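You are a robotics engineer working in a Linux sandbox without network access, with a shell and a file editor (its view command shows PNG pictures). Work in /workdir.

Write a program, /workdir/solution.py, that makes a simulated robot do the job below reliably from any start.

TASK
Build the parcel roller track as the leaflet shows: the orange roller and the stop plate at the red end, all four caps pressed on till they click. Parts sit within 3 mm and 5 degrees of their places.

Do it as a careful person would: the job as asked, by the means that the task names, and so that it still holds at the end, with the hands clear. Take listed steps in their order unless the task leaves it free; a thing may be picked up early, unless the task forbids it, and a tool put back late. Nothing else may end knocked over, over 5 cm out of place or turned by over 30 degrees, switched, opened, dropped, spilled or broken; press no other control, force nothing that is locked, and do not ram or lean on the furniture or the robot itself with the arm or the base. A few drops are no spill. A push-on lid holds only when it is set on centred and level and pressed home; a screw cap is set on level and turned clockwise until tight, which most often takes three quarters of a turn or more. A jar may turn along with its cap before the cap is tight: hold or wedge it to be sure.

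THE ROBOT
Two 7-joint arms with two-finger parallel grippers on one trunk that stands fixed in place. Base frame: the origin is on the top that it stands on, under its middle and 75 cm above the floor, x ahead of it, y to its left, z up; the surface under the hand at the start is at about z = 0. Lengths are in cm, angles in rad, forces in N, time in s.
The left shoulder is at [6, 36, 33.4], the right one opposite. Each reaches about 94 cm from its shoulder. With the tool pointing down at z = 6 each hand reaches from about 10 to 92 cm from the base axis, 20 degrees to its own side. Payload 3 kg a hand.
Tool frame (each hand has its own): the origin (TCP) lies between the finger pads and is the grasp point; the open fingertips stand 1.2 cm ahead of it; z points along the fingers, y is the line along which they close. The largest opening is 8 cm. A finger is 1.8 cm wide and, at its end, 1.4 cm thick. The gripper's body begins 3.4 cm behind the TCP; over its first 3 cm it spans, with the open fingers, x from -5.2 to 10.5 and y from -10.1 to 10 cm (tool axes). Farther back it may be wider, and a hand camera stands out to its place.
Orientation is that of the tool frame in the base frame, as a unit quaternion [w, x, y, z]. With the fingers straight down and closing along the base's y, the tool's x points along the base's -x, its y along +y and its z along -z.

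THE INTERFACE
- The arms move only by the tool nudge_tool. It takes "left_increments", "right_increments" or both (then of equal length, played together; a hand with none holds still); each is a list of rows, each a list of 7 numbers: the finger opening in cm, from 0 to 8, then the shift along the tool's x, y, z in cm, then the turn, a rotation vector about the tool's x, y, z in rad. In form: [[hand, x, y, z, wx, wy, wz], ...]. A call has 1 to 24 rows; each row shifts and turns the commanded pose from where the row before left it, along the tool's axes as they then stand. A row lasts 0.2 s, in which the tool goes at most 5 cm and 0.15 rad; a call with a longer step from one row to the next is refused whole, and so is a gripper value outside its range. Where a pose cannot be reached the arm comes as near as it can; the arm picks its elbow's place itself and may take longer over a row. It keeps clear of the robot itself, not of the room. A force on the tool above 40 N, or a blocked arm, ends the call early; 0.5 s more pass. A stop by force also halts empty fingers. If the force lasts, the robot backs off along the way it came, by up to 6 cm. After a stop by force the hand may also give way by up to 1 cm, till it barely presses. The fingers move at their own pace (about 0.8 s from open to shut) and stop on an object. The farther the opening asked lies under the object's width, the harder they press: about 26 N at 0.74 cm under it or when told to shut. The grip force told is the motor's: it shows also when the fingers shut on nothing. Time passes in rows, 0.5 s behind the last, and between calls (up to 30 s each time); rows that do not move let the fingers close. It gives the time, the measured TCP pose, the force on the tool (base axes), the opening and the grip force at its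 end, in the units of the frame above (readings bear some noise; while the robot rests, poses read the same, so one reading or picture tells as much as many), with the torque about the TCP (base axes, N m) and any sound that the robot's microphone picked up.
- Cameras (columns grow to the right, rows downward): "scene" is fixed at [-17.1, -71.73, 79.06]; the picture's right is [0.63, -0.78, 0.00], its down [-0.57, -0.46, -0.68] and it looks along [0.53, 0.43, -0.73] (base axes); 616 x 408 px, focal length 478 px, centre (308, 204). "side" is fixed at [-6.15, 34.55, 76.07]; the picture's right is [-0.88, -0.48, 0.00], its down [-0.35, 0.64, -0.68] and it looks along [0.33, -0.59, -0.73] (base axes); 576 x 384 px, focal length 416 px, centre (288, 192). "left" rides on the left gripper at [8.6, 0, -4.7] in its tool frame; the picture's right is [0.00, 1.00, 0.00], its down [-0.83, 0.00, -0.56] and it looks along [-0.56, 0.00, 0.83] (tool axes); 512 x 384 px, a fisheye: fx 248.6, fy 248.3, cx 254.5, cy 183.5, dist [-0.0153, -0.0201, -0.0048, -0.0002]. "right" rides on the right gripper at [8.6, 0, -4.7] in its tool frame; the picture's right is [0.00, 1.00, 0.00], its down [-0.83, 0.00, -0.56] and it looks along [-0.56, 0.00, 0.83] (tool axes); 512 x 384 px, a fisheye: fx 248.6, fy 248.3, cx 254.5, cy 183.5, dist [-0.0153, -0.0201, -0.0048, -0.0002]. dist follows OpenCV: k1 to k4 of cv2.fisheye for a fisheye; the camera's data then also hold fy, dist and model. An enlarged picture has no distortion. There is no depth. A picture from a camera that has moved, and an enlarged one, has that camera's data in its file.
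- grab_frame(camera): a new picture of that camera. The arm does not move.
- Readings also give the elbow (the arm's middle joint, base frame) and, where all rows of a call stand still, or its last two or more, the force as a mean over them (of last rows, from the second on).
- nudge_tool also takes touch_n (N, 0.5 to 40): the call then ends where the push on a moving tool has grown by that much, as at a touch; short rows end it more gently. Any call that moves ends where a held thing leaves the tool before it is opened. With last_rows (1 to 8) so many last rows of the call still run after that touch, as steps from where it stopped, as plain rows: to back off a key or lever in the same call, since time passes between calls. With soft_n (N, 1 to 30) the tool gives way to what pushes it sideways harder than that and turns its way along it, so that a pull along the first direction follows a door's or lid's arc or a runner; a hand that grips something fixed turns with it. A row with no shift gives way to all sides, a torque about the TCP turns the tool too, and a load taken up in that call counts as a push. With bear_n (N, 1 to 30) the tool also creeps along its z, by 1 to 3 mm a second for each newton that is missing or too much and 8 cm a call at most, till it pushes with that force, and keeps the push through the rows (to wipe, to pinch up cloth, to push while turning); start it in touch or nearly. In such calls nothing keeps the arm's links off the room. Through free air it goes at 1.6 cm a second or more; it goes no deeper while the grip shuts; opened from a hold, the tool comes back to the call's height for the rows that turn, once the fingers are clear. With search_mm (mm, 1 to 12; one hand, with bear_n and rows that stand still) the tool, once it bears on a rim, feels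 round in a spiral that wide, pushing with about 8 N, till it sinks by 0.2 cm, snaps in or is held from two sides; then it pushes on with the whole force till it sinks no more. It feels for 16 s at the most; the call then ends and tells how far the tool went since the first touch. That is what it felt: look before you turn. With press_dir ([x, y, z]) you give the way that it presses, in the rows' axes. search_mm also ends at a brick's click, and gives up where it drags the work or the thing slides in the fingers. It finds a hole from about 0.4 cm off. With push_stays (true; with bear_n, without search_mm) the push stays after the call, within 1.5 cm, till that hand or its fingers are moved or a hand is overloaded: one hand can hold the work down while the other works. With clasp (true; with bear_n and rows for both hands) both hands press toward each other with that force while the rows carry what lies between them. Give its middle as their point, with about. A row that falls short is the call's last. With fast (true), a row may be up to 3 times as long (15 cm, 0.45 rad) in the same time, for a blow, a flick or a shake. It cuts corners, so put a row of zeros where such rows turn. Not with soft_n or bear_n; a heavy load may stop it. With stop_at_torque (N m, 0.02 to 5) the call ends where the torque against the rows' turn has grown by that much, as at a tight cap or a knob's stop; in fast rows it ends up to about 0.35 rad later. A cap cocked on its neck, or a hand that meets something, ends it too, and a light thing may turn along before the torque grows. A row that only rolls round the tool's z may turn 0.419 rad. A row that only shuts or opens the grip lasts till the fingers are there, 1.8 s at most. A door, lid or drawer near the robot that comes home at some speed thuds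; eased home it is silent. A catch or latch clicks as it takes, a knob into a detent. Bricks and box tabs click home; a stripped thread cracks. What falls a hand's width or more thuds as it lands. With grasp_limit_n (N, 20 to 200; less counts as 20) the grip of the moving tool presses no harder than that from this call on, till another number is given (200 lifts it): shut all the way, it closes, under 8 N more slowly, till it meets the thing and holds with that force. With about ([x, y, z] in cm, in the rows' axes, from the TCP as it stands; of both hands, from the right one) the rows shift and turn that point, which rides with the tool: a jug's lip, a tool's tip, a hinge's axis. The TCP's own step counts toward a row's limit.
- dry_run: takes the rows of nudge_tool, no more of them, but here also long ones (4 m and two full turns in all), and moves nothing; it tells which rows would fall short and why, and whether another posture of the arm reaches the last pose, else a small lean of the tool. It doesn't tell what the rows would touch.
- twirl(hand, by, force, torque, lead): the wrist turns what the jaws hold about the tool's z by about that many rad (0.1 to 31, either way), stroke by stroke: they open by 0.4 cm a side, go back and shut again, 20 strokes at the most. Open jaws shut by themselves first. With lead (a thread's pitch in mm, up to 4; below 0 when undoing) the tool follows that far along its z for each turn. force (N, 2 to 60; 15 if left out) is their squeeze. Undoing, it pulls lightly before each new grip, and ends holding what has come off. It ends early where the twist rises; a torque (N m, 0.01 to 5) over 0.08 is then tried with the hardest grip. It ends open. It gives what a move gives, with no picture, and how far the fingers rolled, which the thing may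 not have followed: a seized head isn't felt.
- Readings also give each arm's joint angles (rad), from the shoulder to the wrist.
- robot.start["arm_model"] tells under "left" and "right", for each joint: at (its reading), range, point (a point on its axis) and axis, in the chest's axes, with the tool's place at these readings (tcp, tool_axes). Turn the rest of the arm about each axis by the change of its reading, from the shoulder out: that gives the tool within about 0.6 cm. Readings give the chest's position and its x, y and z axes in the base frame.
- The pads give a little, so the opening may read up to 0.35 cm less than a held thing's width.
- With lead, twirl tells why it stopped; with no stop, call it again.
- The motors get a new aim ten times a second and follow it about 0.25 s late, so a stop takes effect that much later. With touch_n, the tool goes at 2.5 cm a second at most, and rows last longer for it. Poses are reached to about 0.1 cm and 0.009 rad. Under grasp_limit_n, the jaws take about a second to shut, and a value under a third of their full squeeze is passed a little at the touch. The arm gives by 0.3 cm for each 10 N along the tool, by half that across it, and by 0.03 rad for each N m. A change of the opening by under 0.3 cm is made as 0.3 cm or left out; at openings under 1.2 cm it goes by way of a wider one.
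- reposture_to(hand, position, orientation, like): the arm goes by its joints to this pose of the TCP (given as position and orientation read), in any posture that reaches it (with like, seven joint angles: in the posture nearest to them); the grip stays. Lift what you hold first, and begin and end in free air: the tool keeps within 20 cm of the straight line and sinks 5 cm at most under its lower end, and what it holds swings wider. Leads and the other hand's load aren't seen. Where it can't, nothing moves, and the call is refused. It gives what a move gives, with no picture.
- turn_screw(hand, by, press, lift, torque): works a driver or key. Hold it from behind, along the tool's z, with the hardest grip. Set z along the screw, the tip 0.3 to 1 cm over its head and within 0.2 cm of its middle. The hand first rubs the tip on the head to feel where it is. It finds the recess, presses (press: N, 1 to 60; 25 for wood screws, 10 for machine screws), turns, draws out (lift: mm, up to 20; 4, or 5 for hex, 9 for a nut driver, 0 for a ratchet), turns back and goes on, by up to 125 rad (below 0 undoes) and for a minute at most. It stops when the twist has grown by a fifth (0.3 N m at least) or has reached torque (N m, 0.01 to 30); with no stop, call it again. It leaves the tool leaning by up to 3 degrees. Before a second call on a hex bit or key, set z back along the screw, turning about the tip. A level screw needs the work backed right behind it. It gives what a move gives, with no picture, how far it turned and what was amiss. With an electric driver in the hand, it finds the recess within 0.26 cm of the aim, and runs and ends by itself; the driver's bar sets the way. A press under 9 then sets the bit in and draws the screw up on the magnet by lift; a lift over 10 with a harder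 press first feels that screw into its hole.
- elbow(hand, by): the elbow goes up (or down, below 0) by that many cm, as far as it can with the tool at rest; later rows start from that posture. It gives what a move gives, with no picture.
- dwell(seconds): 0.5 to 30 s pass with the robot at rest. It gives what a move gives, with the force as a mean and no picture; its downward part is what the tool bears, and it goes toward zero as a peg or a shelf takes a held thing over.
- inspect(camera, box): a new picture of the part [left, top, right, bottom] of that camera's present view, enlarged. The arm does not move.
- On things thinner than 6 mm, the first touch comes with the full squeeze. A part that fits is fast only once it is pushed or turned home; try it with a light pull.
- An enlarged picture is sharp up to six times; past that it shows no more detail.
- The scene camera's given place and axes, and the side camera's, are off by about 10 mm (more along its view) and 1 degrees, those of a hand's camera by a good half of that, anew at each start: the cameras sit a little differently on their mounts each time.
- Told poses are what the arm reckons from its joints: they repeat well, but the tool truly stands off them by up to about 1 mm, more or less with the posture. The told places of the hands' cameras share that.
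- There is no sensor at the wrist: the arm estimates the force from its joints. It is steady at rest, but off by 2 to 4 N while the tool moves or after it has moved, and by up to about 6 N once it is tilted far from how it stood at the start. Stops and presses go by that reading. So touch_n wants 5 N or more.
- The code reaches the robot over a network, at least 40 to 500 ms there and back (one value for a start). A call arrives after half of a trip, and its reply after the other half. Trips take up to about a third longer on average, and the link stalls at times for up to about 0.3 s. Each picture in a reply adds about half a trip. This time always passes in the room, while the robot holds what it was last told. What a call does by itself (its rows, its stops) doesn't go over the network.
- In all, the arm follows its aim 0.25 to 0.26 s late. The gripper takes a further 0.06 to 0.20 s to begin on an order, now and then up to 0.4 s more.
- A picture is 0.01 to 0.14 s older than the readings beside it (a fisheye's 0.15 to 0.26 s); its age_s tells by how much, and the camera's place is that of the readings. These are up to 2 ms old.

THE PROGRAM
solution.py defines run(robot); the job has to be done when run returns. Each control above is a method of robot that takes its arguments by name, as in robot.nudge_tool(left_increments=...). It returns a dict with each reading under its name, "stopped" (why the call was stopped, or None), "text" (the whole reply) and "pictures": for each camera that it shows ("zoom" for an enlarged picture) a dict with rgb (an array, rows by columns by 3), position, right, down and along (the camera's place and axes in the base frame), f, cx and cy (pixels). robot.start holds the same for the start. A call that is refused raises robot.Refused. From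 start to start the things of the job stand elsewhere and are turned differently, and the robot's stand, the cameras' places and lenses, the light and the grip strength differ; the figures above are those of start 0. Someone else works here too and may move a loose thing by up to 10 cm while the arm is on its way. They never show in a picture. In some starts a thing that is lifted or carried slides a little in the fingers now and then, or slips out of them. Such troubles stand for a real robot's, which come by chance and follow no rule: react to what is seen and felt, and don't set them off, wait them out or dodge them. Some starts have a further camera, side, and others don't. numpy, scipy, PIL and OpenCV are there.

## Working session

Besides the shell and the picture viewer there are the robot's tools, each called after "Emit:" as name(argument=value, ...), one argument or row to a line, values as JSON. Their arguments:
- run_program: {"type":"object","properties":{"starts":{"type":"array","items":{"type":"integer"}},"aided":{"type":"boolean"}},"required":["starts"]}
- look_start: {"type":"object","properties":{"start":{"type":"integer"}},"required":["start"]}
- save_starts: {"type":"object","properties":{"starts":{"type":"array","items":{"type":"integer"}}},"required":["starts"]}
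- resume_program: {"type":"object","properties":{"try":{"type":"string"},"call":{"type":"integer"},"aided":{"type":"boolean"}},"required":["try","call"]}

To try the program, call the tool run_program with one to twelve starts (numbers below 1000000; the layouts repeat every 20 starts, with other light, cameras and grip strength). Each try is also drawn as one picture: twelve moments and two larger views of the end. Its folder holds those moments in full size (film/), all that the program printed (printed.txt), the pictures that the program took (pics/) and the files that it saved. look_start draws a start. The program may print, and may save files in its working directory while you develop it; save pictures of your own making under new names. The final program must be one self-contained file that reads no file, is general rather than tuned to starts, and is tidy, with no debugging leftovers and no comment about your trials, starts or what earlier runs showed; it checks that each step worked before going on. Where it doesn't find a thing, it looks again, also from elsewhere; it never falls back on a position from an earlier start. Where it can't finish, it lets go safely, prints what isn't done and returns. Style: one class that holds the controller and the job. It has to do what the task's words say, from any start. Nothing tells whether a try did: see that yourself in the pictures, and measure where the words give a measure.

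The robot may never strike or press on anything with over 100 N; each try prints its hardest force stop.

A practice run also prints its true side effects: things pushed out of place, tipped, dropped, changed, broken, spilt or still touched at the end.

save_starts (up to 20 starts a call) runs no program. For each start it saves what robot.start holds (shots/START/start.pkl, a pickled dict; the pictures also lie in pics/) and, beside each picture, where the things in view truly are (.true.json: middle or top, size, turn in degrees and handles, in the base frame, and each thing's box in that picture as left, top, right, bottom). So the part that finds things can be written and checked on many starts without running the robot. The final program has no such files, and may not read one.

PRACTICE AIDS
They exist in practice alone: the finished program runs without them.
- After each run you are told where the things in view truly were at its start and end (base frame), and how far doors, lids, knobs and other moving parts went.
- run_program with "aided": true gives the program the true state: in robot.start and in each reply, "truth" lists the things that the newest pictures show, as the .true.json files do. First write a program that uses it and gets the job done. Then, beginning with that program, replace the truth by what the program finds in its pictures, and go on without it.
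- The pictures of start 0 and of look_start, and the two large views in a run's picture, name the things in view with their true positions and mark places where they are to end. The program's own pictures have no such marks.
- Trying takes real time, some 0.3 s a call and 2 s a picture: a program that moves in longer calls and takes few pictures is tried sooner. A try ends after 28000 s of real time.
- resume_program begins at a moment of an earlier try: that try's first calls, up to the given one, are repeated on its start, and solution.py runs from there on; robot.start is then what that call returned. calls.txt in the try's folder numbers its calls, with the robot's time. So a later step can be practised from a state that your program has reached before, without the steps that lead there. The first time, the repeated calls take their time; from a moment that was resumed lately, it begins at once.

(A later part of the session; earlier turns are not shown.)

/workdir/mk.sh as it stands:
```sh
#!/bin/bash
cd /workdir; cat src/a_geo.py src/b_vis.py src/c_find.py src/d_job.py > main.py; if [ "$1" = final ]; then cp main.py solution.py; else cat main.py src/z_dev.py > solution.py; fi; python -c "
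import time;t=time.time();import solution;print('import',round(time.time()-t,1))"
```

```bash
cd /workdir && sed -n 431,830p src/d_job.py
```

```text
            found = fit(best_views(views, place_of(foot), 4), [thing(LEAFLET.shape, foot)],
                        [self.bed], (0.8, 0.8, 0.1, 0.01, 0.01, 0.04))
            if found.support > 0.7:
                self.leaflet = thing(LEAFLET_ROOM, found.pose)
                return

    def find_waiting(self, views, part_kind):
        """Adds the parts of one kind that stand upright on the board."""
        others, floor = self.visible_things(), self.board_level + part_kind.lift
        fits = []
        for place in block_places(views, part_kind.colour, part_kind.block, floor, others,
                                  self.missing(part_kind) + 2):
            near = best_views(views, place_of(place), 4)
            found = max((fit(near, [thing(part_kind.shape, place @ way)], others,
                             (0.4, 0.4, 0.04, 0.002, 0.002, 0.04))
                         for way in (END_FOR_END if part_kind is RAMP else SAME)),
                        key=lambda found: found.support)
            if found.support > 0.6:
                fits.append(found)
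        for found in sorted(fits, key=lambda found: -found.support):
            part = thing(part_kind.shape, self.on_board(part_kind, found.pose), kind=part_kind, stray=False)
            if self.missing(part_kind) and self.has_room(part):
                self.parts.append(part)

    def look_round(self, item):
        """Enlarged views of a thing from three sides, where least is in the way."""
        middle, size = place_of(item.pose), item.shape.radius
        self.use(self.left if middle[1] > 8 else self.right)
        self.arm.jaws = 8.0
        outline = apply(item.pose, item.shape.bounds.corners)
        outline += 2.0 * np.sign(outline - middle)
        points = apply(item.pose, item.shape.probes)
        others = [other for other in self.visible_things() if clearance(item, other, 0) > -0.6]
        eyes = [Record(place=place, cost=2 * hidden(place, points, others, 0.0).mean()) for place in
                np.c_[circle(7, 12) + middle[:2], np.full(12, 20 + size / 3)]]
        views = []
        self.raise_elbow()
        while eyes and len(views) < 3:
            eye, *eyes = cheapest(eyes)
            goals = (self.viewpoint(eye.place, yaw * self.arm.mirror) for yaw in (0, 40, 80, -40, 120))
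            goal = next((goal for goal in goals if strain(self.arm, goal) < 2 and self.clears(goal, 1.2)
                         and self.has_way_to(goal)), None)
            if goal is not None:
                self.travel(goal)
                views.append(self.close_up(outline))
                for other in eyes:
                    other.cost += max(0.0, 1 - np.linalg.norm(other.place - eye.place) / 12)
        return views

    def leads(self, views, part_kind, others):
        """Rough poses for a missing part, by turns near where it was last seen and anywhere."""
        places = self.last_seen.get(part_kind.name, [])[::-1][:2]
        areas = [area_round(place, int(part_kind.shape.radius) + 12) for place in places] + [SEARCH_AREA]
        for area in areas * 2:
            fresh = [lead for lead in likely_poses(views, part_kind, others, area, self.false_leads)
                     if all(gap(lead, old)[0] > 3 for old in self.false_leads)]
            yield from fresh[:1]
        if len(fresh) < 2 or len(self.false_leads) > 15:      # the rejected ones get another look
            self.false_leads.clear()

    def find_fallen(self, views, part_kind):
        """Looks for a part that may lie anywhere and in any way; tells whether it was found."""
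        others = self.visible_things() + self.room
        reach = int(part_kind.shape.radius + 4)
        for rough in self.leads(views, part_kind, others):
            self.false_leads.append(rough)      # until it proves true
            near = self.look_round(thing(part_kind.shape, rough))
            guesses = likely_poses(near, part_kind, others, area_round(place_of(rough), reach))[:12]
            if part_kind is CAP:        # its colour does not tell how it is turned
                guesses += [shift(*place_of(pose)) @ way for pose in guesses[:1] for way in TUMBLED]
            guesses += [self.bed.pose @ step.seat for step in self.open_steps()
                        if step.kind is part_kind and gap(self.bed.pose @ step.seat, rough)[0] < 3]
            for found in fit_freely(near, part_kind, guesses, others):
                part = thing(part_kind.shape, levelled(part_kind, found.pose), kind=part_kind, stray=True)
                flat = self.on_board(part_kind, part.pose)
                above = part.pose[2, 3] - flat[2, 3]
                if part_kind is RAMP and part.pose[2, 2] > 0.998 and -0.2 < above < 0.6:
                    part.pose = flat
                if found.support > 0.6 and found.merit > 20 and self.has_room(part):
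                    self.false_leads.pop()
                    self.parts.append(part)
                    return True
        return False

    def still_there(self, views, part):
        found = fit(best_views(views, place_of(part.pose), 2), [part], self.visible_things(part),
                    (0.12, 0.12, 0.1, 0.004, 0.004, 0.008))
        off = misfit(part.kind, found.pose, part.pose).max()
        if among(part, self.built()):
            return found.merit >= 0 and off < 0.7
        return found.support > 0.7 and off < 0.8

    def find_missing(self, views):
        """Searches for the parts whose places are not known, if need be from further places."""
        for more in ([], OUTER_POSES):
            if any(map(self.missing, KINDS)):
                self.use(self.right)
                views += self.look_over([pose for pose in more if self.has_way_to(pose)])
            for part_kind in KINDS:
                while self.missing(part_kind) and self.find_fallen(views, part_kind):
                    pass

    def survey(self):
        """Looks over the board, checks every part's place, and searches for those not there.

        The loose parts come first, as a fallen one may hide built ones. Pins hold the long parts,
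        and a guide bar holds everything under it.
        """
        self.use(self.right)
        views = self.look_over(SURVEY_POSES)
        self.locate_track(best_views(views, place_of(self.bed.pose), 1), [])
        for part in self.parts:
            if not among(part, self.built()) and not self.still_there(views, part):
                self.forget(part)
        self.find_missing(views)
        covered = any(part.kind is BAR for part in self.built())
        undone = [step for step in self.steps if step.part is not None and step.kind not in LONG
                  and (step.kind is CAP or not covered) and not self.still_there(views, step.part)]
        for step in undone:
            self.forget(step.part)
            step.part = None
        if undone:
            self.find_missing(views)
        self.in_doubt = False

    def locate_track(self, views, guides):
        """Checks where the track is; returns the bed's pose as the bed and the guides show it."""
        track = [self.bed, *self.built()]
        others = self.visible_things(*track)
        still, moved = (fit(views[:1], track, others, (size, size, 0.02, 3e-4, 3e-4, size / 20))
                        for size in (0.08, 0.6))
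        if max(still.support, moved.support) < 0.5:
            raise RuntimeError("the track is not where it was")
        found = moved if moved.support > still.support + 0.05 else still
        if misfit(BED, found.pose, self.bed.pose).max() > 0.2:
            for item in track:
                item.pose = found.move @ item.pose
        body = [self.bed, *guides]
        found = fit(views, body, self.visible_things(*body), (0.07, 0.07, 0.02, 3e-4, 3e-4, 0.003))
        return found.pose if found.support > 0.5 else self.bed.pose

    def locate_held(self):
        """Measures how the held part lies in the fingers; returns the views that it took."""
        arm, part = self.arm, self.held
        views = [self.look(AHEAD if part.kind in LONG else WIDE)]
        self.check_grip(arm.planned)
        others = self.visible_things(part)
        nominal = inverse(arm.planned.hold)
        pads = self.hand @ shift(z=PAD_MIDDLE) @ turn("y", -arm.planned.pitch)
        lean = 0.08 if part.kind is RAMP else 0.001     # the pads line up with all but the ramp
        starts = [part.pose]
        if part.kind in (RAMP, CAP):
            starts.append(self.hand @ shift(y=arm.aside) @ inverse(arm.planned.take))
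        spreads = np.outer((0.5, 1, 3), (0.25, 0.06, 0.25, lean, 0.05, 0.006))
        narrow = np.array([0.1, 0.04, 0.1, lean / 5, 0.02, 0.004])
        if part.kind is PLATE:              # seen edge on, it tells little about its pitch
            spreads[:, 4] = narrow[4] = 0.01
        rough = [fit(views, [thing(part.shape, start)], others, spread, pads)
                 for spread, start in product(spreads, starts)]
        found = clear_best(rough)
        if found.support < 0.6:
            raise RuntimeError("the part is not seen in the fingers")
        seen = apply(found.pose, found.matches.points)
        ahead = project(views[0], seen)[:, 1]
        ends = [ahead < ahead.min() + 60, ahead > ahead.max() - 60]
        views += [self.close_up(seen[end]) for end in ([slice(None)] if part.kind is CAP else ends)]
        rivals = rough if part.kind in (PLATE, CAP) else []     # only a close-up tells these apart
        fine = clear_best([fit(views, [thing(part.shape, start.pose)], others, narrow, pads)
                           for start in [found, *rivals]])
        change = step_of(inverse(self.hand @ nominal) @ (fine if fine.support > 0.55 else found).pose)
        change[3:] *= part.kind.turns_that_show
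        arm.grip = nominal @ motion(change)
        part.pose = self.hand @ arm.grip
        if part.kind in LONG and max(found.lengthwise, fine.lengthwise) < 0.25:
            raise RuntimeError("the part is held at the wrong place along its length")
        return views

    def fingers_at(self, hand):
        """Where the fingers truly are: they are centred on what they hold."""
        return hand @ shift(y=apply(self.arm.grip @ self.arm.planned.hold, (0, 0, PAD_MIDDLE))[1])

    # ---- choosing an arm and a grip

    def ways_to_take(self, arm, parts, grip):
        ways = []
        for part in parts:
            obstacles = self.obstacles(floor=0.0 if lowest(part) < BOARD_TOP / 2 else BOARD_TOP)
            for twin in part.kind.twins:
                hand = part.pose @ twin @ grip.take
                if not points_down(hand):
                    continue
                cost = grip.cost + strain(arm, hand) + 3 * abs(hand[2, 1])
                cost += 4 * sum(np.less(gap(hand, snag), (1.5, 0.5)).all() for snag in self.snags)
                for room in JAW_ROOMS if strain(arm, hand) < 8 else ():
                    crowded = crowding(whole_hand(hand, grip.span + room), obstacles)
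                    if crowded < BLOCKED:
                        ways.append(Record(cost=cost + crowded, arm=arm, grip=grip, hand=hand,
                                           part=part, twin=twin, opening=grip.span + room))
                        break
                    cost += 1
        return cheapest(ways, 3)

    def ways_to_put(self, arm, parts, goals, grip):
        part_kind, ways = parts[0].kind, []
        obstacles = self.obstacles(parts[0] if len(parts) == 1 else None)
        for goal, twin in product(goals, part_kind.twins):
            hand = goal @ twin @ grip.hold
            if not points_down(hand):
                continue
            cost = strain(arm, hand) + strain(arm, raised(hand, part_kind.entry)) + 3 * abs(hand[2, 1])
            heights = {0, part_kind.drop * self.on_track(goal)}
            for height in sorted(heights) if cost < 12 else ():
                crowded = crowding(whole_hand(raised(hand, height), grip.width + LET_GO), obstacles)
                if crowded < BLOCKED:
                    ways.append(Record(cost=cost + crowded, arm=arm, grip=grip,
                                       hand=raised(hand, height), pose=goal @ twin))
                    break
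                cost += 2
        return cheapest(ways, 4)

    def plans(self, parts, goals, grips):
        """Ways to take one of the parts and put it at one of the goals, the best first."""
        found = []
        for arm, grip in product(self.arms, grips):
            takes = self.ways_to_take(arm, parts, grip)
            for take, put in product(takes, self.ways_to_put(arm, parts, goals, grip) if takes else ()):
                cost = take.cost + put.cost + 0.3 * gap(take.hand, put.hand)[1] + (arm is not self.arm)
                found.append(Record(cost=cost, take=take, put=put, meeting=None))
        return cheapest(found)

    def way_through(self, part, take, above, goal, grip):
        """The poses through which the working hand takes a part and carries it to a goal."""
        there = self.routes(self.arm, self.hand, above)
        on = self.routes(self.arm, take, goal, part, inverse(grip.hold))
        return [*there[0], take, *on[0]] if there and on else None

    def workable_plan(self, parts, goals, grips):
        """The best plan for which an arm has a free way."""
        refused = []
        for plan in self.plans(parts, goals, grips):
            take, put = plan.take, plan.put
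            if len(refused) > 16:
                break
            if any(way.arm is other.arm and np.less(gap(way.hand, other.hand), (0.4, 0.04)).all()
                   for way in (take, put) for other in refused):
                continue
            self.use(take.arm)
            over = raised(put.hand, take.part.kind.entry + 1.3)
            way = self.way_through(take.part, take.hand, run_in(take, take.hand, 6), over, take.grip)
            if way and self.in_reach([*way, put.hand]):
                return plan
            refused.append(put if way and self.in_reach(way[:7]) else take)
        return None

    def mark_out_spots(self):
        """Notes the stretch of board that the long parts lie on as room for setting parts down."""
        places = np.array([place_of(part.pose) for part in self.parts if part.kind in LONG])
        if len(places):
            x, low, high = np.median(places[:, 0]), places[:, 1].min(), places[:, 1].max()
            ys = sorted(np.arange(low, high + 1, 1.3), key=lambda y: abs(y - low - 5))
            self.spots = [shift(x + ahead, y, self.board_level) for ahead in (0, 4, -4) for y in ys]

    def spots_for(self, part, tilts=(0,)):
        """Lists of poses, one for each free spot, in which a part may be set down."""
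        others = self.visible_things(part)
        angles = (0, 180) if part.kind in LONG else (0, 180, 90, 270)
        ways = [turn("z", angle) @ turn("y", tilt)
                for angle in angles[::2 - (part.kind is RAMP)] for tilt in tilts]
        for spot in self.spots:
            poses = [raised(spot @ way, 0.4 * (way[2, 2] < 1) - lowest(thing(part.shape, way)))
                     for way in ways]
            poses = [pose for pose in poses
                     if crowding([thing(part.shape, pose)], others, 2.2, 2.0) < BLOCKED]
            if poses:
                yield poses

    def leads_on(self, part, pose, goal):
        """Whether a part could go straight to its goal if it stood at the given pose."""
        with supposing(part, pose):
            return bool(self.plans([part], [goal], part.kind.grips))

    def usable_grips(self, part, grips):
        """Those of the grips with which a hand can take a part as it lies, the best first."""
        takes = cheapest(way for arm, grip in product(self.arms, grips)
                         for way in self.ways_to_take(arm, [part], grip))
        return list({id(way.grip): way.grip for way in takes}.values())

    def plan_regrip(self, part, goal):
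        """A plan that sets a part down where it can be taken as its seat needs it."""
        grips = self.usable_grips(part, part.kind.grips + part.kind.spare_grips)
        for poses in islice(self.spots_for(part), 8 if grips else 0):
            if self.plans([part], poses, grips):
                poses = [pose for pose in poses if self.leads_on(part, pose, goal)]
                plan = self.workable_plan([part], poses, grips)
                if plan is not None:
                    return plan
        return None

    def plan_righting(self, cap):
        """A plan that turns a cap as far upright as the hand can, to let it tip further on a free spot."""
        for grips in (CAP.grips + CAP.spare_grips, ball_grips(cap.pose, self.bed.pose)):
            grips = self.usable_grips(cap, grips)[:16]
            for tilt in (0, 20, 34, 90, 112, 150) if grips else ():
                for poses in islice(self.spots_for(cap, {tilt, -tilt}), 2):
                    plan = self.workable_plan([cap], poses, grips)
                    if plan is not None:
                        return plan
        return None

    def handovers(self, giver, part, goals):
        """Ways for one hand to take a part and for the other to take it over."""
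        taker, pairs, plans = self.other(giver), [], []
        takes = [way for grip in part.kind.spare_grips for way in self.ways_to_take(giver, [part], grip)]
        puts = [way for grip in part.kind.grips if takes and np.allclose(grip.take, grip.hold)
                for way in self.ways_to_put(taker, [part], goals, grip)]
        for take, put, twin in product(cheapest(takes, 10), cheapest(puts, 14), part.kind.twins[:2]):
            giving, taking = take.grip.hold, twin @ put.grip.hold
            cost = take.cost + put.cost + put.grip.cost + max(crowding(
                whole_hand(giving @ shift(z=-first), take.grip.width + HANDOVER_ROOM),
                whole_hand(taking @ shift(z=-second), put.grip.width + HANDOVER_ROOM), 1.5, 0.6)
                for first, second in ((0, 0), (3, 0), (0, 3)))
            if cost < BLOCKED:
                pairs.append(Record(cost=cost, take=take, put=put, taking=taking))
        for pair in cheapest(pairs, 24):
            plans += cheapest((Record(take=pair.take, put=pair.put, taking=pair.taking, meeting=pose,
                                      cost=pair.cost + awkwardness(giver, pose @ pair.take.grip.hold)
                                      + awkwardness(taker, pose @ pair.taking)) for pose in MEETINGS), 3)
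        return cheapest(plans, 30)

    def plan_handover(self, part, goals):
        """The best handover for which both arms have a free way."""
        for plan in cheapest(plan for giver in self.arms for plan in self.handovers(giver, part, goals)):
            take, put, taking = plan.take, plan.put, plan.meeting @ plan.taking
            self.use(take.arm)
            self.use(put.arm)
            second = self.way_through(part, taking, taking @ shift(z=-6),
                                      raised(put.hand, part.kind.entry + 1.3), put.grip)
            if not second or not self.in_reach([*second, put.hand]):
                continue
            self.use(take.arm)
            first = self.way_through(part, take.hand, run_in(take, take.hand, 6),
                                     plan.meeting @ take.grip.hold, take.grip)
            if first and self.in_reach(first, second[:7]):
                return plan
        return None

    def plan_for(self, parts, goal):
        """A plan that brings one of the parts to its goal, or at least nearer to it."""
        plan = self.workable_plan(parts, [goal], parts[0].kind.grips)
        for part in parts:
            if part.kind is CAP:
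                plan = plan or self.plan_righting(part)
            elif part.kind is not PLATE:        # the plate does not stand by itself
                plan = plan or self.plan_regrip(part, goal)
        for part in parts:
            for goals in [[goal], *islice(self.spots_for(part), 2)]:
                if plan is None and part.stray and part.kind is not CAP:
                    plan = self.plan_handover(part, goals)
        return plan

    def on_track(self, pose):
        return depth_in(BED.shape.bounds, apply(inverse(self.bed.pose), [place_of(pose)]))[0] < 1

    # ---- handling a part

    def holds(self, grip):
        return grip.width - 0.45 < self.opening < grip.span + 0.3

    def check_grip(self, grip):
        if not self.holds(grip):
            raise RuntimeError("the part is not between the fingers")

    def close_on(self, part, grip):
        self.set_jaws(0)
        self.check_grip(grip)
        arm = self.arm
        arm.held, arm.planned, arm.grip = part, grip, shift(y=arm.aside) @ inverse(grip.hold)

    def pick(self, way):
        """Takes a part after a last look at it; tells whether it still lay as planned for."""
        part = way.part
        self.arm.jaws = way.opening
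        self.travel(run_in(way, way.hand, 6))
        view = self.look(AHEAD if part.kind in LONG else WIDE)
        found = fit_along([view], part, self.visible_things(part), (0.3, 0.3, 0.04, 0.003, 0.003, 0.02))
        if found.support < 0.6 or (part.kind in LONG and found.lengthwise < 0.52):
            raise RuntimeError("the part is no longer where it was")
        change = step_of(inverse(part.pose) @ found.pose)
        change[3:] *= part.kind.turns_that_show
        part.pose = part.pose @ motion(change)
        if np.linalg.norm(change[:3]) > 0.6:
            return False
        take = part.pose @ way.twin @ way.grip.take @ shift(y=-self.arm.aside)
        self.move((run_in(way, take, 3.5), 1.5), touch_n=15)
        self.move((run_in(way, take, 1), 0.5), (take, 0.3), touch_n=8)
        if gap(self.hand, take)[0] > 0.35:
            self.snags.append(way.hand)
            raise RuntimeError("the hand met something on its way down")
        part.origin = part.pose
        self.false_leads.clear()
```

```bash
cd /workdir && sed -n 831,1230p src/d_job.py
```

```text
        self.close_on(part, way.grip)
        if not self.move((raised(self.hand, 2.5), 0.6), touch_n=17):
            raise RuntimeError("the part could not be lifted")
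        return True

    def hand_over(self, plan):
        """Passes the held part to the other hand."""
        giver, taker, part = self.arm, plan.put.arm, self.held
        self.move((raised(self.hand, 4), 1.0))
        with suppress(RuntimeError):
            self.locate_held()
        self.travel(plan.meeting @ plan.take.grip.hold)
        self.check_grip(giver.planned)
        goal = part.pose @ plan.taking
        self.arm, taker.jaws = taker, plan.put.grip.width + HANDOVER_ROOM
        self.travel(goal @ shift(z=-6))
        try:
            if not self.move((goal, 0.6), touch_n=12):
                raise RuntimeError("the other hand met the part too early")
            self.close_on(part, plan.put.grip)
            giver.held, self.arm = None, giver
        finally:                        # the hand that does not keep the part backs off
            self.set_jaws(self.opening + HANDOVER_ROOM)
            self.move((self.hand @ shift(z=-6), 1.0))
        self.use(taker)

    def hand_for(self, seat, height):
        """The pose of the hand that holds the part at a height over its seat."""
        return self.frame @ shift(z=height) @ seat @ inverse(self.arm.grip)

    def ends_over(self, seat):
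        """How high the two ends of the held part are over their places."""
        ends = np.outer((-1, 1), (self.held.kind.block[0] / 2, 0, 0))
        return apply(inverse(self.frame) @ self.held.pose, ends)[:, 2] - apply(seat, ends)[:, 2]

    def height_over(self, seat):
        return self.ends_over(seat).mean()

    def release_height(self, seat, most):
        """How far over its seat the held part must stay for the fingers to keep clear."""
        obstacles, opening = self.obstacles(self.held), self.arm.planned.width + LET_GO - 0.1
        for height in np.arange(0, most + 0.05, 0.1):
            fingers = self.fingers_at(self.hand_for(seat, height))
            if crowding(whole_hand(fingers, opening), obstacles) < BLOCKED:
                return height
        raise RuntimeError("the part lies badly in the fingers")

    def align(self, seat, height):
        """Brings the held part exactly over its seat."""
        for _ in range(5):
            if not self.move((self.hand_for(seat, height), 0.6), touch_n=15):
                raise RuntimeError("the part could not be brought over its seat")
            off = misfit(self.held.kind, self.held.pose, self.frame @ shift(z=height) @ seat)
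            if max(off[:2]) < 0.07 and off[2] < 0.2:
                return

    def lower(self, seat, *legs, touch=8):
        """Lowers the held part toward its seat; each leg is a height over it and a pace."""
        return self.move(*[(self.hand_for(seat, height), pace) for height, pace in legs], touch_n=touch)

    def thread(self, seat):
        """Slides the aligned rail or bar down its pins; tells whether both pins went in."""
        entry = self.held.kind.entry
        self.lower(seat, (entry - 0.85, 0.15), touch=12)
        self.locate_held()
        if self.ends_over(seat).max() > entry - 0.5:
            return False
        seat = shift(y=0.06 * np.sign(seat[1, 3])) @ seat       # leaves more room between the rows
        for touch in (9, 12, 15):
            legs = [(0.6, 0.4)] * int(self.height_over(seat) > 1) + [(-0.1, 0.15)]
            if self.lower(seat, *legs, touch=touch) or self.height_over(seat) < 0.6:
                break
            self.locate_held()
        return self.height_over(seat) < entry - 0.6

    def slot_in(self, seat):
        """Lowers the aligned part into its slots; tells whether it got there."""
        entry = self.held.kind.entry
        stop = self.release_height(seat, entry - 0.3)
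        legs = (max(stop, 0.5), 0.3), (stop or -0.15, 0.15)
        if not self.lower(seat, *legs) and max(stop + 0.2, 0.6) < self.height_over(seat) < 1.1:
            self.lower(seat, *legs, touch=14)       # it rests on the bevels of the slots
        self.locate_held()
        return self.ends_over(seat).max() < min(max(stop + 0.4, 0.6), entry - 0.15)

    def bear_down(self, force, steps=(REST,) * 4):
        self.nudge(steps, bear_n=force, press_dir=list(map(float, -self.hand[2, :3])))

    def clicked(self):
        return bool(self.sounds) and self.sounds[-1] != "pop"

    def put_on_pin(self, seat):
        """Sets the held cap on its pin and presses, if the fingers have room to follow it."""
        self.sounds.clear()
        stop = self.release_height(seat, 0.7)
        for touch in (6, 8):
            if self.lower(seat, (stop, 0.2), touch=touch) or self.height_over(seat) < 0.8:
                break
        if self.height_over(seat) > 0.85:
            return False
        for force in (14, 22):
            if stop == 0 and not self.clicked():
                self.bear_down(force)
        return True

    def press_from_above(self, part_kind, goal):
        """Presses on a part in its seat with the shut finger tips; tells how high it stands."""
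        self.set_jaws(0)
        slope = self.hand[2, 0]
        tip = np.array([-0.9 * np.sign(slope) * (abs(slope) > 0.1), self.arm.aside, FINGER_TIP])
        top = apply(goal, part_kind.top)
        contact = shift(*(top - apply(self.hand, tip))) @ self.hand
        self.move((raised(contact, 3.5), 1.5))
        self.move((raised(contact, 0.8), 0.3), (raised(contact, -0.6), 0.15), touch_n=7)
        for force in (18, 26, 34) if part_kind is CAP else ():
            self.bear_down(force)
            if self.clicked():
                break
        height = apply(self.hand, tip)[2] - top[2]
        self.move((raised(self.hand, 2), 0.8), (raised(self.hand, 4), 2.0))
        return height

    def let_go(self):
        """Opens as far as there is room, and lifts the hand away."""
        fingers, obstacles = self.fingers_at(self.hand), self.obstacles(self.held, floor=-9)
        rooms = [room for room in (1.5, 1.0) if all(
            crowding(gripper(raised(fingers, height), self.opening + room), obstacles, 0.5, 0.3) < BLOCKED
            for height in (0, 2, 4))]
        self.arm.held = None
        self.set_jaws(self.opening + max(rooms, default=LET_GO))
        self.move((raised(self.hand, 2.5), 0.8), (raised(self.hand, 5), 2.0))

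    def beside(self, pose, distance):
        """The pose shifted along its fingers' line, first toward the middle of the track."""
        inward = np.sign(pose[:3, 1] @ (place_of(self.bed.pose) - place_of(pose))) or 1.0
        way = np.r_[pose[:2, 1], 0] * inward * distance
        return [shift(*way) @ pose, shift(*-way) @ pose]

    def seated(self, part, goal):
        """Looks from two places whether a part sits in its seat, and feels for it if in doubt."""
        window = AHEAD if part.kind in LONG else WIDE
        views, start = [self.look(window)], self.hand
        for pose in self.beside(raised(start, 2), 7):
            if self.free_for(pose):
                self.move((pose, 3.0))
                views.append(self.look(window))
                break
        others = self.visible_things(part)
        home, astray = (fit(views, [thing(part.shape, goal)], others, np.repeat(sizes, 3))
                        for sizes in ((0.05, 0.004), (0.5, 0.07)))
        found = astray if astray.merit > home.merit + 0.08 * abs(home.merit) + 3 else home
        if found.support > 0.7 and misfit(part.kind, found.pose, goal).max() < 0.3:
            return True
        self.move((start, 3.0))
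        return abs(self.press_from_above(part.kind, goal)) < 0.3

    def lookout(self, over):
        """A pose near the one over a seat from which the held part does not hide the pin."""
        if self.held.kind is CAP:
            return shift(*-1.8 * over[:2, 0] / np.linalg.norm(over[:2, 0])) @ over
        return self.beside(over, 2.2)[0] if self.held.kind in LONG else over

    def draw_out(self, seat, height):
        """Lifts the held part off its seat, its low end first so that it does not jam."""
        legs = [(self.hand_for(seat, level), 0.3) for level in (self.ends_over(seat).max(), height)]
        if self.held.kind not in LONG:
            self.move(*legs)
        elif not self.move(*legs, touch_n=12):
            raise RuntimeError("the part has jammed on a pin")

    def place(self, goal):
        """Carries the held part to its seat and leaves it there."""
        part, long = self.held, self.held.kind in LONG
        insert = self.put_on_pin if part.kind is CAP else self.thread if long else self.slot_in
        guides = [item for item in self.built() if item.kind is RAIL and insert == self.slot_in]
        seat = inverse(self.bed.pose) @ goal
        over = part.kind.entry + 1.3
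        self.travel(self.lookout(raised(goal @ self.arm.planned.hold, over)))
        lengthwise = 0.0
        for sideways in (0, 0, 0.1, -0.1, 0, 0.2, -0.2):
            views = self.locate_held()
            if part.kind is CAP:
                views.append(self.close_up(apply(self.bed.pose @ seat, [(0, 0, -0.8), (0, 0, 0.4)])))
            self.frame = self.locate_track(views, guides)
            aim = seat @ shift(lengthwise, sideways)
            self.align(aim, part.kind.entry + 0.45)
            if insert(aim):
                break
            rear, front = self.ends_over(aim)
            if guides and abs(front - rear) > 0.2 and max(front, rear) > part.kind.entry - 0.8:
                lengthwise += 0.12 * np.sign(rear - front)      # away from the end that caught
            elif not guides and sideways:
                lengthwise = -lengthwise or 0.12
            self.draw_out(aim, over)
            if part.kind is CAP:
                self.move((self.lookout(self.hand), 1.0))
        else:
            raise RuntimeError("the part does not go into its seat")
        if part.kind is not RAMP:
            self.arm.aside += 0.4 * ((inverse(self.hand) @ self.fingers_at(self.hand))[1, 3] - self.arm.aside)
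        self.let_go()
        part.pose = goal = self.frame @ seat
        if part.kind is CAP and not self.clicked():
            self.press_from_above(CAP, goal)
        if not self.seated(part, goal) or (part.kind is CAP and not self.clicked()):
            raise RuntimeError("the part is not in its seat")

    def press_home(self, part, goal):
        """Presses on a part that has dropped into its seat; tells whether it is home then."""
        grips = [grip for grip in part.kind.grips if np.allclose(grip.take, grip.hold)]
        ways = [way for arm, grip in product(self.arms, cheapest(grips, 12))
                for way in self.ways_to_put(arm, [part], [goal], grip)]
        for way in cheapest(ways, 12):
            above = shift(*(apply(goal, part.kind.top) + 5 * UP - place_of(way.hand))) @ way.hand
            self.use(way.arm)
            if self.has_way_to(above):
                self.travel(above)
                self.sounds.clear()
                self.frame = self.bed.pose
                return abs(self.press_from_above(part.kind, goal)) < 0.3
        return False

    def set_down(self, pose):
        """Leaves the held part at a pose outside its seat."""
        part, self.frame = self.held, np.eye(4)
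        self.travel(self.hand_for(pose, 4))
        with suppress(RuntimeError):
            self.locate_held()
        self.check_grip(self.arm.planned)
        self.align(pose, 2)
        self.lower(pose, (0.5, 0.3), (-0.2, 0.15), touch=6)
        self.let_go()
        part.pose, part.stray = pose, False
        if pose[2, 2] < 0.99 or part.origin[2, 2] < 0.99:
            self.forget(part)
        elif not among(part, self.parts):
            self.parts.append(part)

    def push_aside(self, part):
        """Pushes a part that lies too near another thing to be taken; tells whether it did."""
        obstacles, ways = self.obstacles(part), []
        caps = [cap for cap in self.loose(CAP) if cap is not part]
        for direction, distance, starts in drags(part, self.bed.pose) if part.kind is CAP else pushes(part):
            track = [thing(part.shape, shift(*share * distance * direction) @ part.pose)
                     for share in (1 / 3, 2 / 3, 1)]
            if crowding(track, self.visible_things(part, *caps) + self.room, 0.3, -0.2) >= BLOCKED:
                continue
            with supposing(part, track[-1].pose):
                cost = min(3, crowding([part], caps)) - 0.5 * distance      # a cap gives way
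                cost += 12 * (not self.usable_grips(part, part.kind.grips + part.kind.spare_grips))
            for start in starts:
                end = shift(*(distance + RUN_UP) * direction) @ start
                crowded = (crowding(whole_hand(start, 0), [part, *obstacles])
                           + crowding(whole_hand(end, 0), obstacles))
                ways += [Record(cost=cost + crowded + strain(arm, start), arm=arm, start=start, end=end)
                         for arm in self.arms if crowded < BLOCKED]
        for way in cheapest(ways, 12):
            above = raised(way.start, 6)
            self.use(way.arm)
            self.arm.jaws = 0.0
            if self.has_way_to(above) and self.in_reach([above, way.start, way.end]):
                self.travel(above)
                self.move((raised(way.start, 2), 1.0), (way.start, 0.3), touch_n=10)
                if gap(self.hand, way.start)[0] < 0.5 and part.kind is CAP:
                    self.bear_down(7)
                    self.bear_down(7, steps_along([way.start, *way_between(way.start, way.end, 0.3)]))
                elif gap(self.hand, way.start)[0] < 0.5:
                    self.move((way.end, 0.3), touch_n=12)
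                self.move((raised(self.hand, 6), 1.5))
                self.forget(part)
                return True
        return False

    def put_away(self):
        """Sets the held part down where it came from or on a free spot, if it can."""
        part, arm = self.held, self.arm
        if not self.move((raised(self.hand, 2), 0.6), touch_n=14):
            return
        self.raise_elbow()
        for poses in [[part.origin], *islice(self.spots_for(part), 3)]:
            for way in self.ways_to_put(arm, [part], poses, arm.planned):
                if self.has_way_to(raised(way.hand, 4)):
                    self.set_down(way.pose)
                    return

    def lower_here(self):
        """Lets the held part down on what is under it."""
        self.move((raised(self.hand, self.board_level - lowest(self.held)), 0.4), touch_n=7)
        self.let_go()

    def recover(self):
        """Empties the hands after a mishap, and lifts the working one clear."""
        self.in_doubt = True
        for arm in self.arms:
            if arm.held is not None:
                with suppress(RuntimeError):
                    self.use(arm)
                self.arm = arm
                for way_to_empty in (self.put_away, self.lower_here):
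                    with suppress(RuntimeError):
                        if arm.held is not None:
                            self.set_jaws(0)
                            self.check_grip(arm.planned)
                            way_to_empty()
                arm.held = None
        if self.arm.jaws == 0:
            self.set_jaws(self.opening + LET_GO)
        self.move((raised(self.hand, 4), 1.0), touch_n=20)

    # ---- the steps

    def attempt(self, step):
        """Works toward a step; returns the part if it is in its seat afterwards."""
        goal = self.bed.pose @ step.seat
        parts = self.loose(step.kind)
        if not parts:
            raise RuntimeError("the part was not found")
        strays = [part for part in parts if part.stray
                  and crowding([part], self.visible_things(part), 0.4, 0.3) >= BLOCKED]
        for part in strays:
            off = min((misfit(part.kind, part.pose @ twin, goal) for twin in part.kind.twins), key=max)
            if max(off[:2]) < 0.45 and off[2] < 1.2 and part.pose[2, 2] > 0.9:
                if (max(off) < 0.25 and part.kind is not CAP) or self.press_home(part, goal):
                    return part
        plan = (strays and self.plan_for(strays, goal)) or self.plan_for(parts, goal)
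        if plan is None:
            if any(map(self.push_aside, strays or parts)):
                return None
            for part in strays or parts:
                self.forget(part)
            raise RuntimeError("there is no way to take the part")
        part = plan.take.part
        try:
            if not self.pick(plan.take):
                return None
            if plan.meeting is not None:
                self.hand_over(plan)
            if gap(plan.put.pose, goal)[0] > 0.1:
                return self.set_down(plan.put.pose)
            self.place(plan.put.pose)
            return part
        except RuntimeError:
            self.forget(part)
            raise

    def do_step(self, step):
        """Tries a step until it is done, or until an earlier one turns out to be undone."""
        vain_searches = 0
        for _ in range(12):
            try:
                self.raise_elbow()
                if self.in_doubt or not self.loose(step.kind):
                    self.survey()
                if self.open_steps()[0] is not step:
                    return
                vain_searches = 0 if self.loose(step.kind) else vain_searches + 1
                if vain_searches > 3:
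                    break
                step.part = self.attempt(step)
                if step.part is not None:
                    step.part.pose = self.bed.pose @ step.seat
                    return
            except (RuntimeError, self.robot.Refused) as trouble:
                print(f"{step.kind.name}: {trouble}")
                self.recover()
        raise RuntimeError(f"a {step.kind.name} could not be put in its place")

    def open_steps(self):
        return [step for step in self.steps if step.part is None]

    def build(self):
        try:
            self.set_up()
            for _ in range(2 * len(self.steps)):
                self.do_step(self.open_steps()[0])
                if not self.open_steps():
                    self.survey()
                if not self.open_steps():
                    break
        except (RuntimeError, self.robot.Refused) as trouble:
            print("Stopped:", trouble)
        for arm in self.arms:
            with suppress(RuntimeError, self.robot.Refused):
                self.arm = arm
                self.park()
        if self.steps and not self.open_steps():
            print("The track is built.")
        else:
            print("Not done:", ", ".join(step.kind.name for step in self.open_steps()) or "all steps")


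def run(robot):
    TrackBuilder(robot).build()
```

```bash
cd /workdir && ./mk.sh && cp -r src old/src_047 && cat tr.sh
```

```text
import 0.7
#!/bin/bash
# tr.sh run : trouble lines only
grep -E '^(DROP|!!|forget|survey|find_fallen|press_home|push_aside|cpu|plan_handover [lr]|The track|Not done|Stopped|Trace)' runs/$1/log.txt | grep -v 'the part slipped in the fingers\|forget attempt' | sed -E 's/ \([0-9.]+s\)//; s/ hold\[.*//' | cut -c1-${W:-150} | uniq | head -${N:-40}
```

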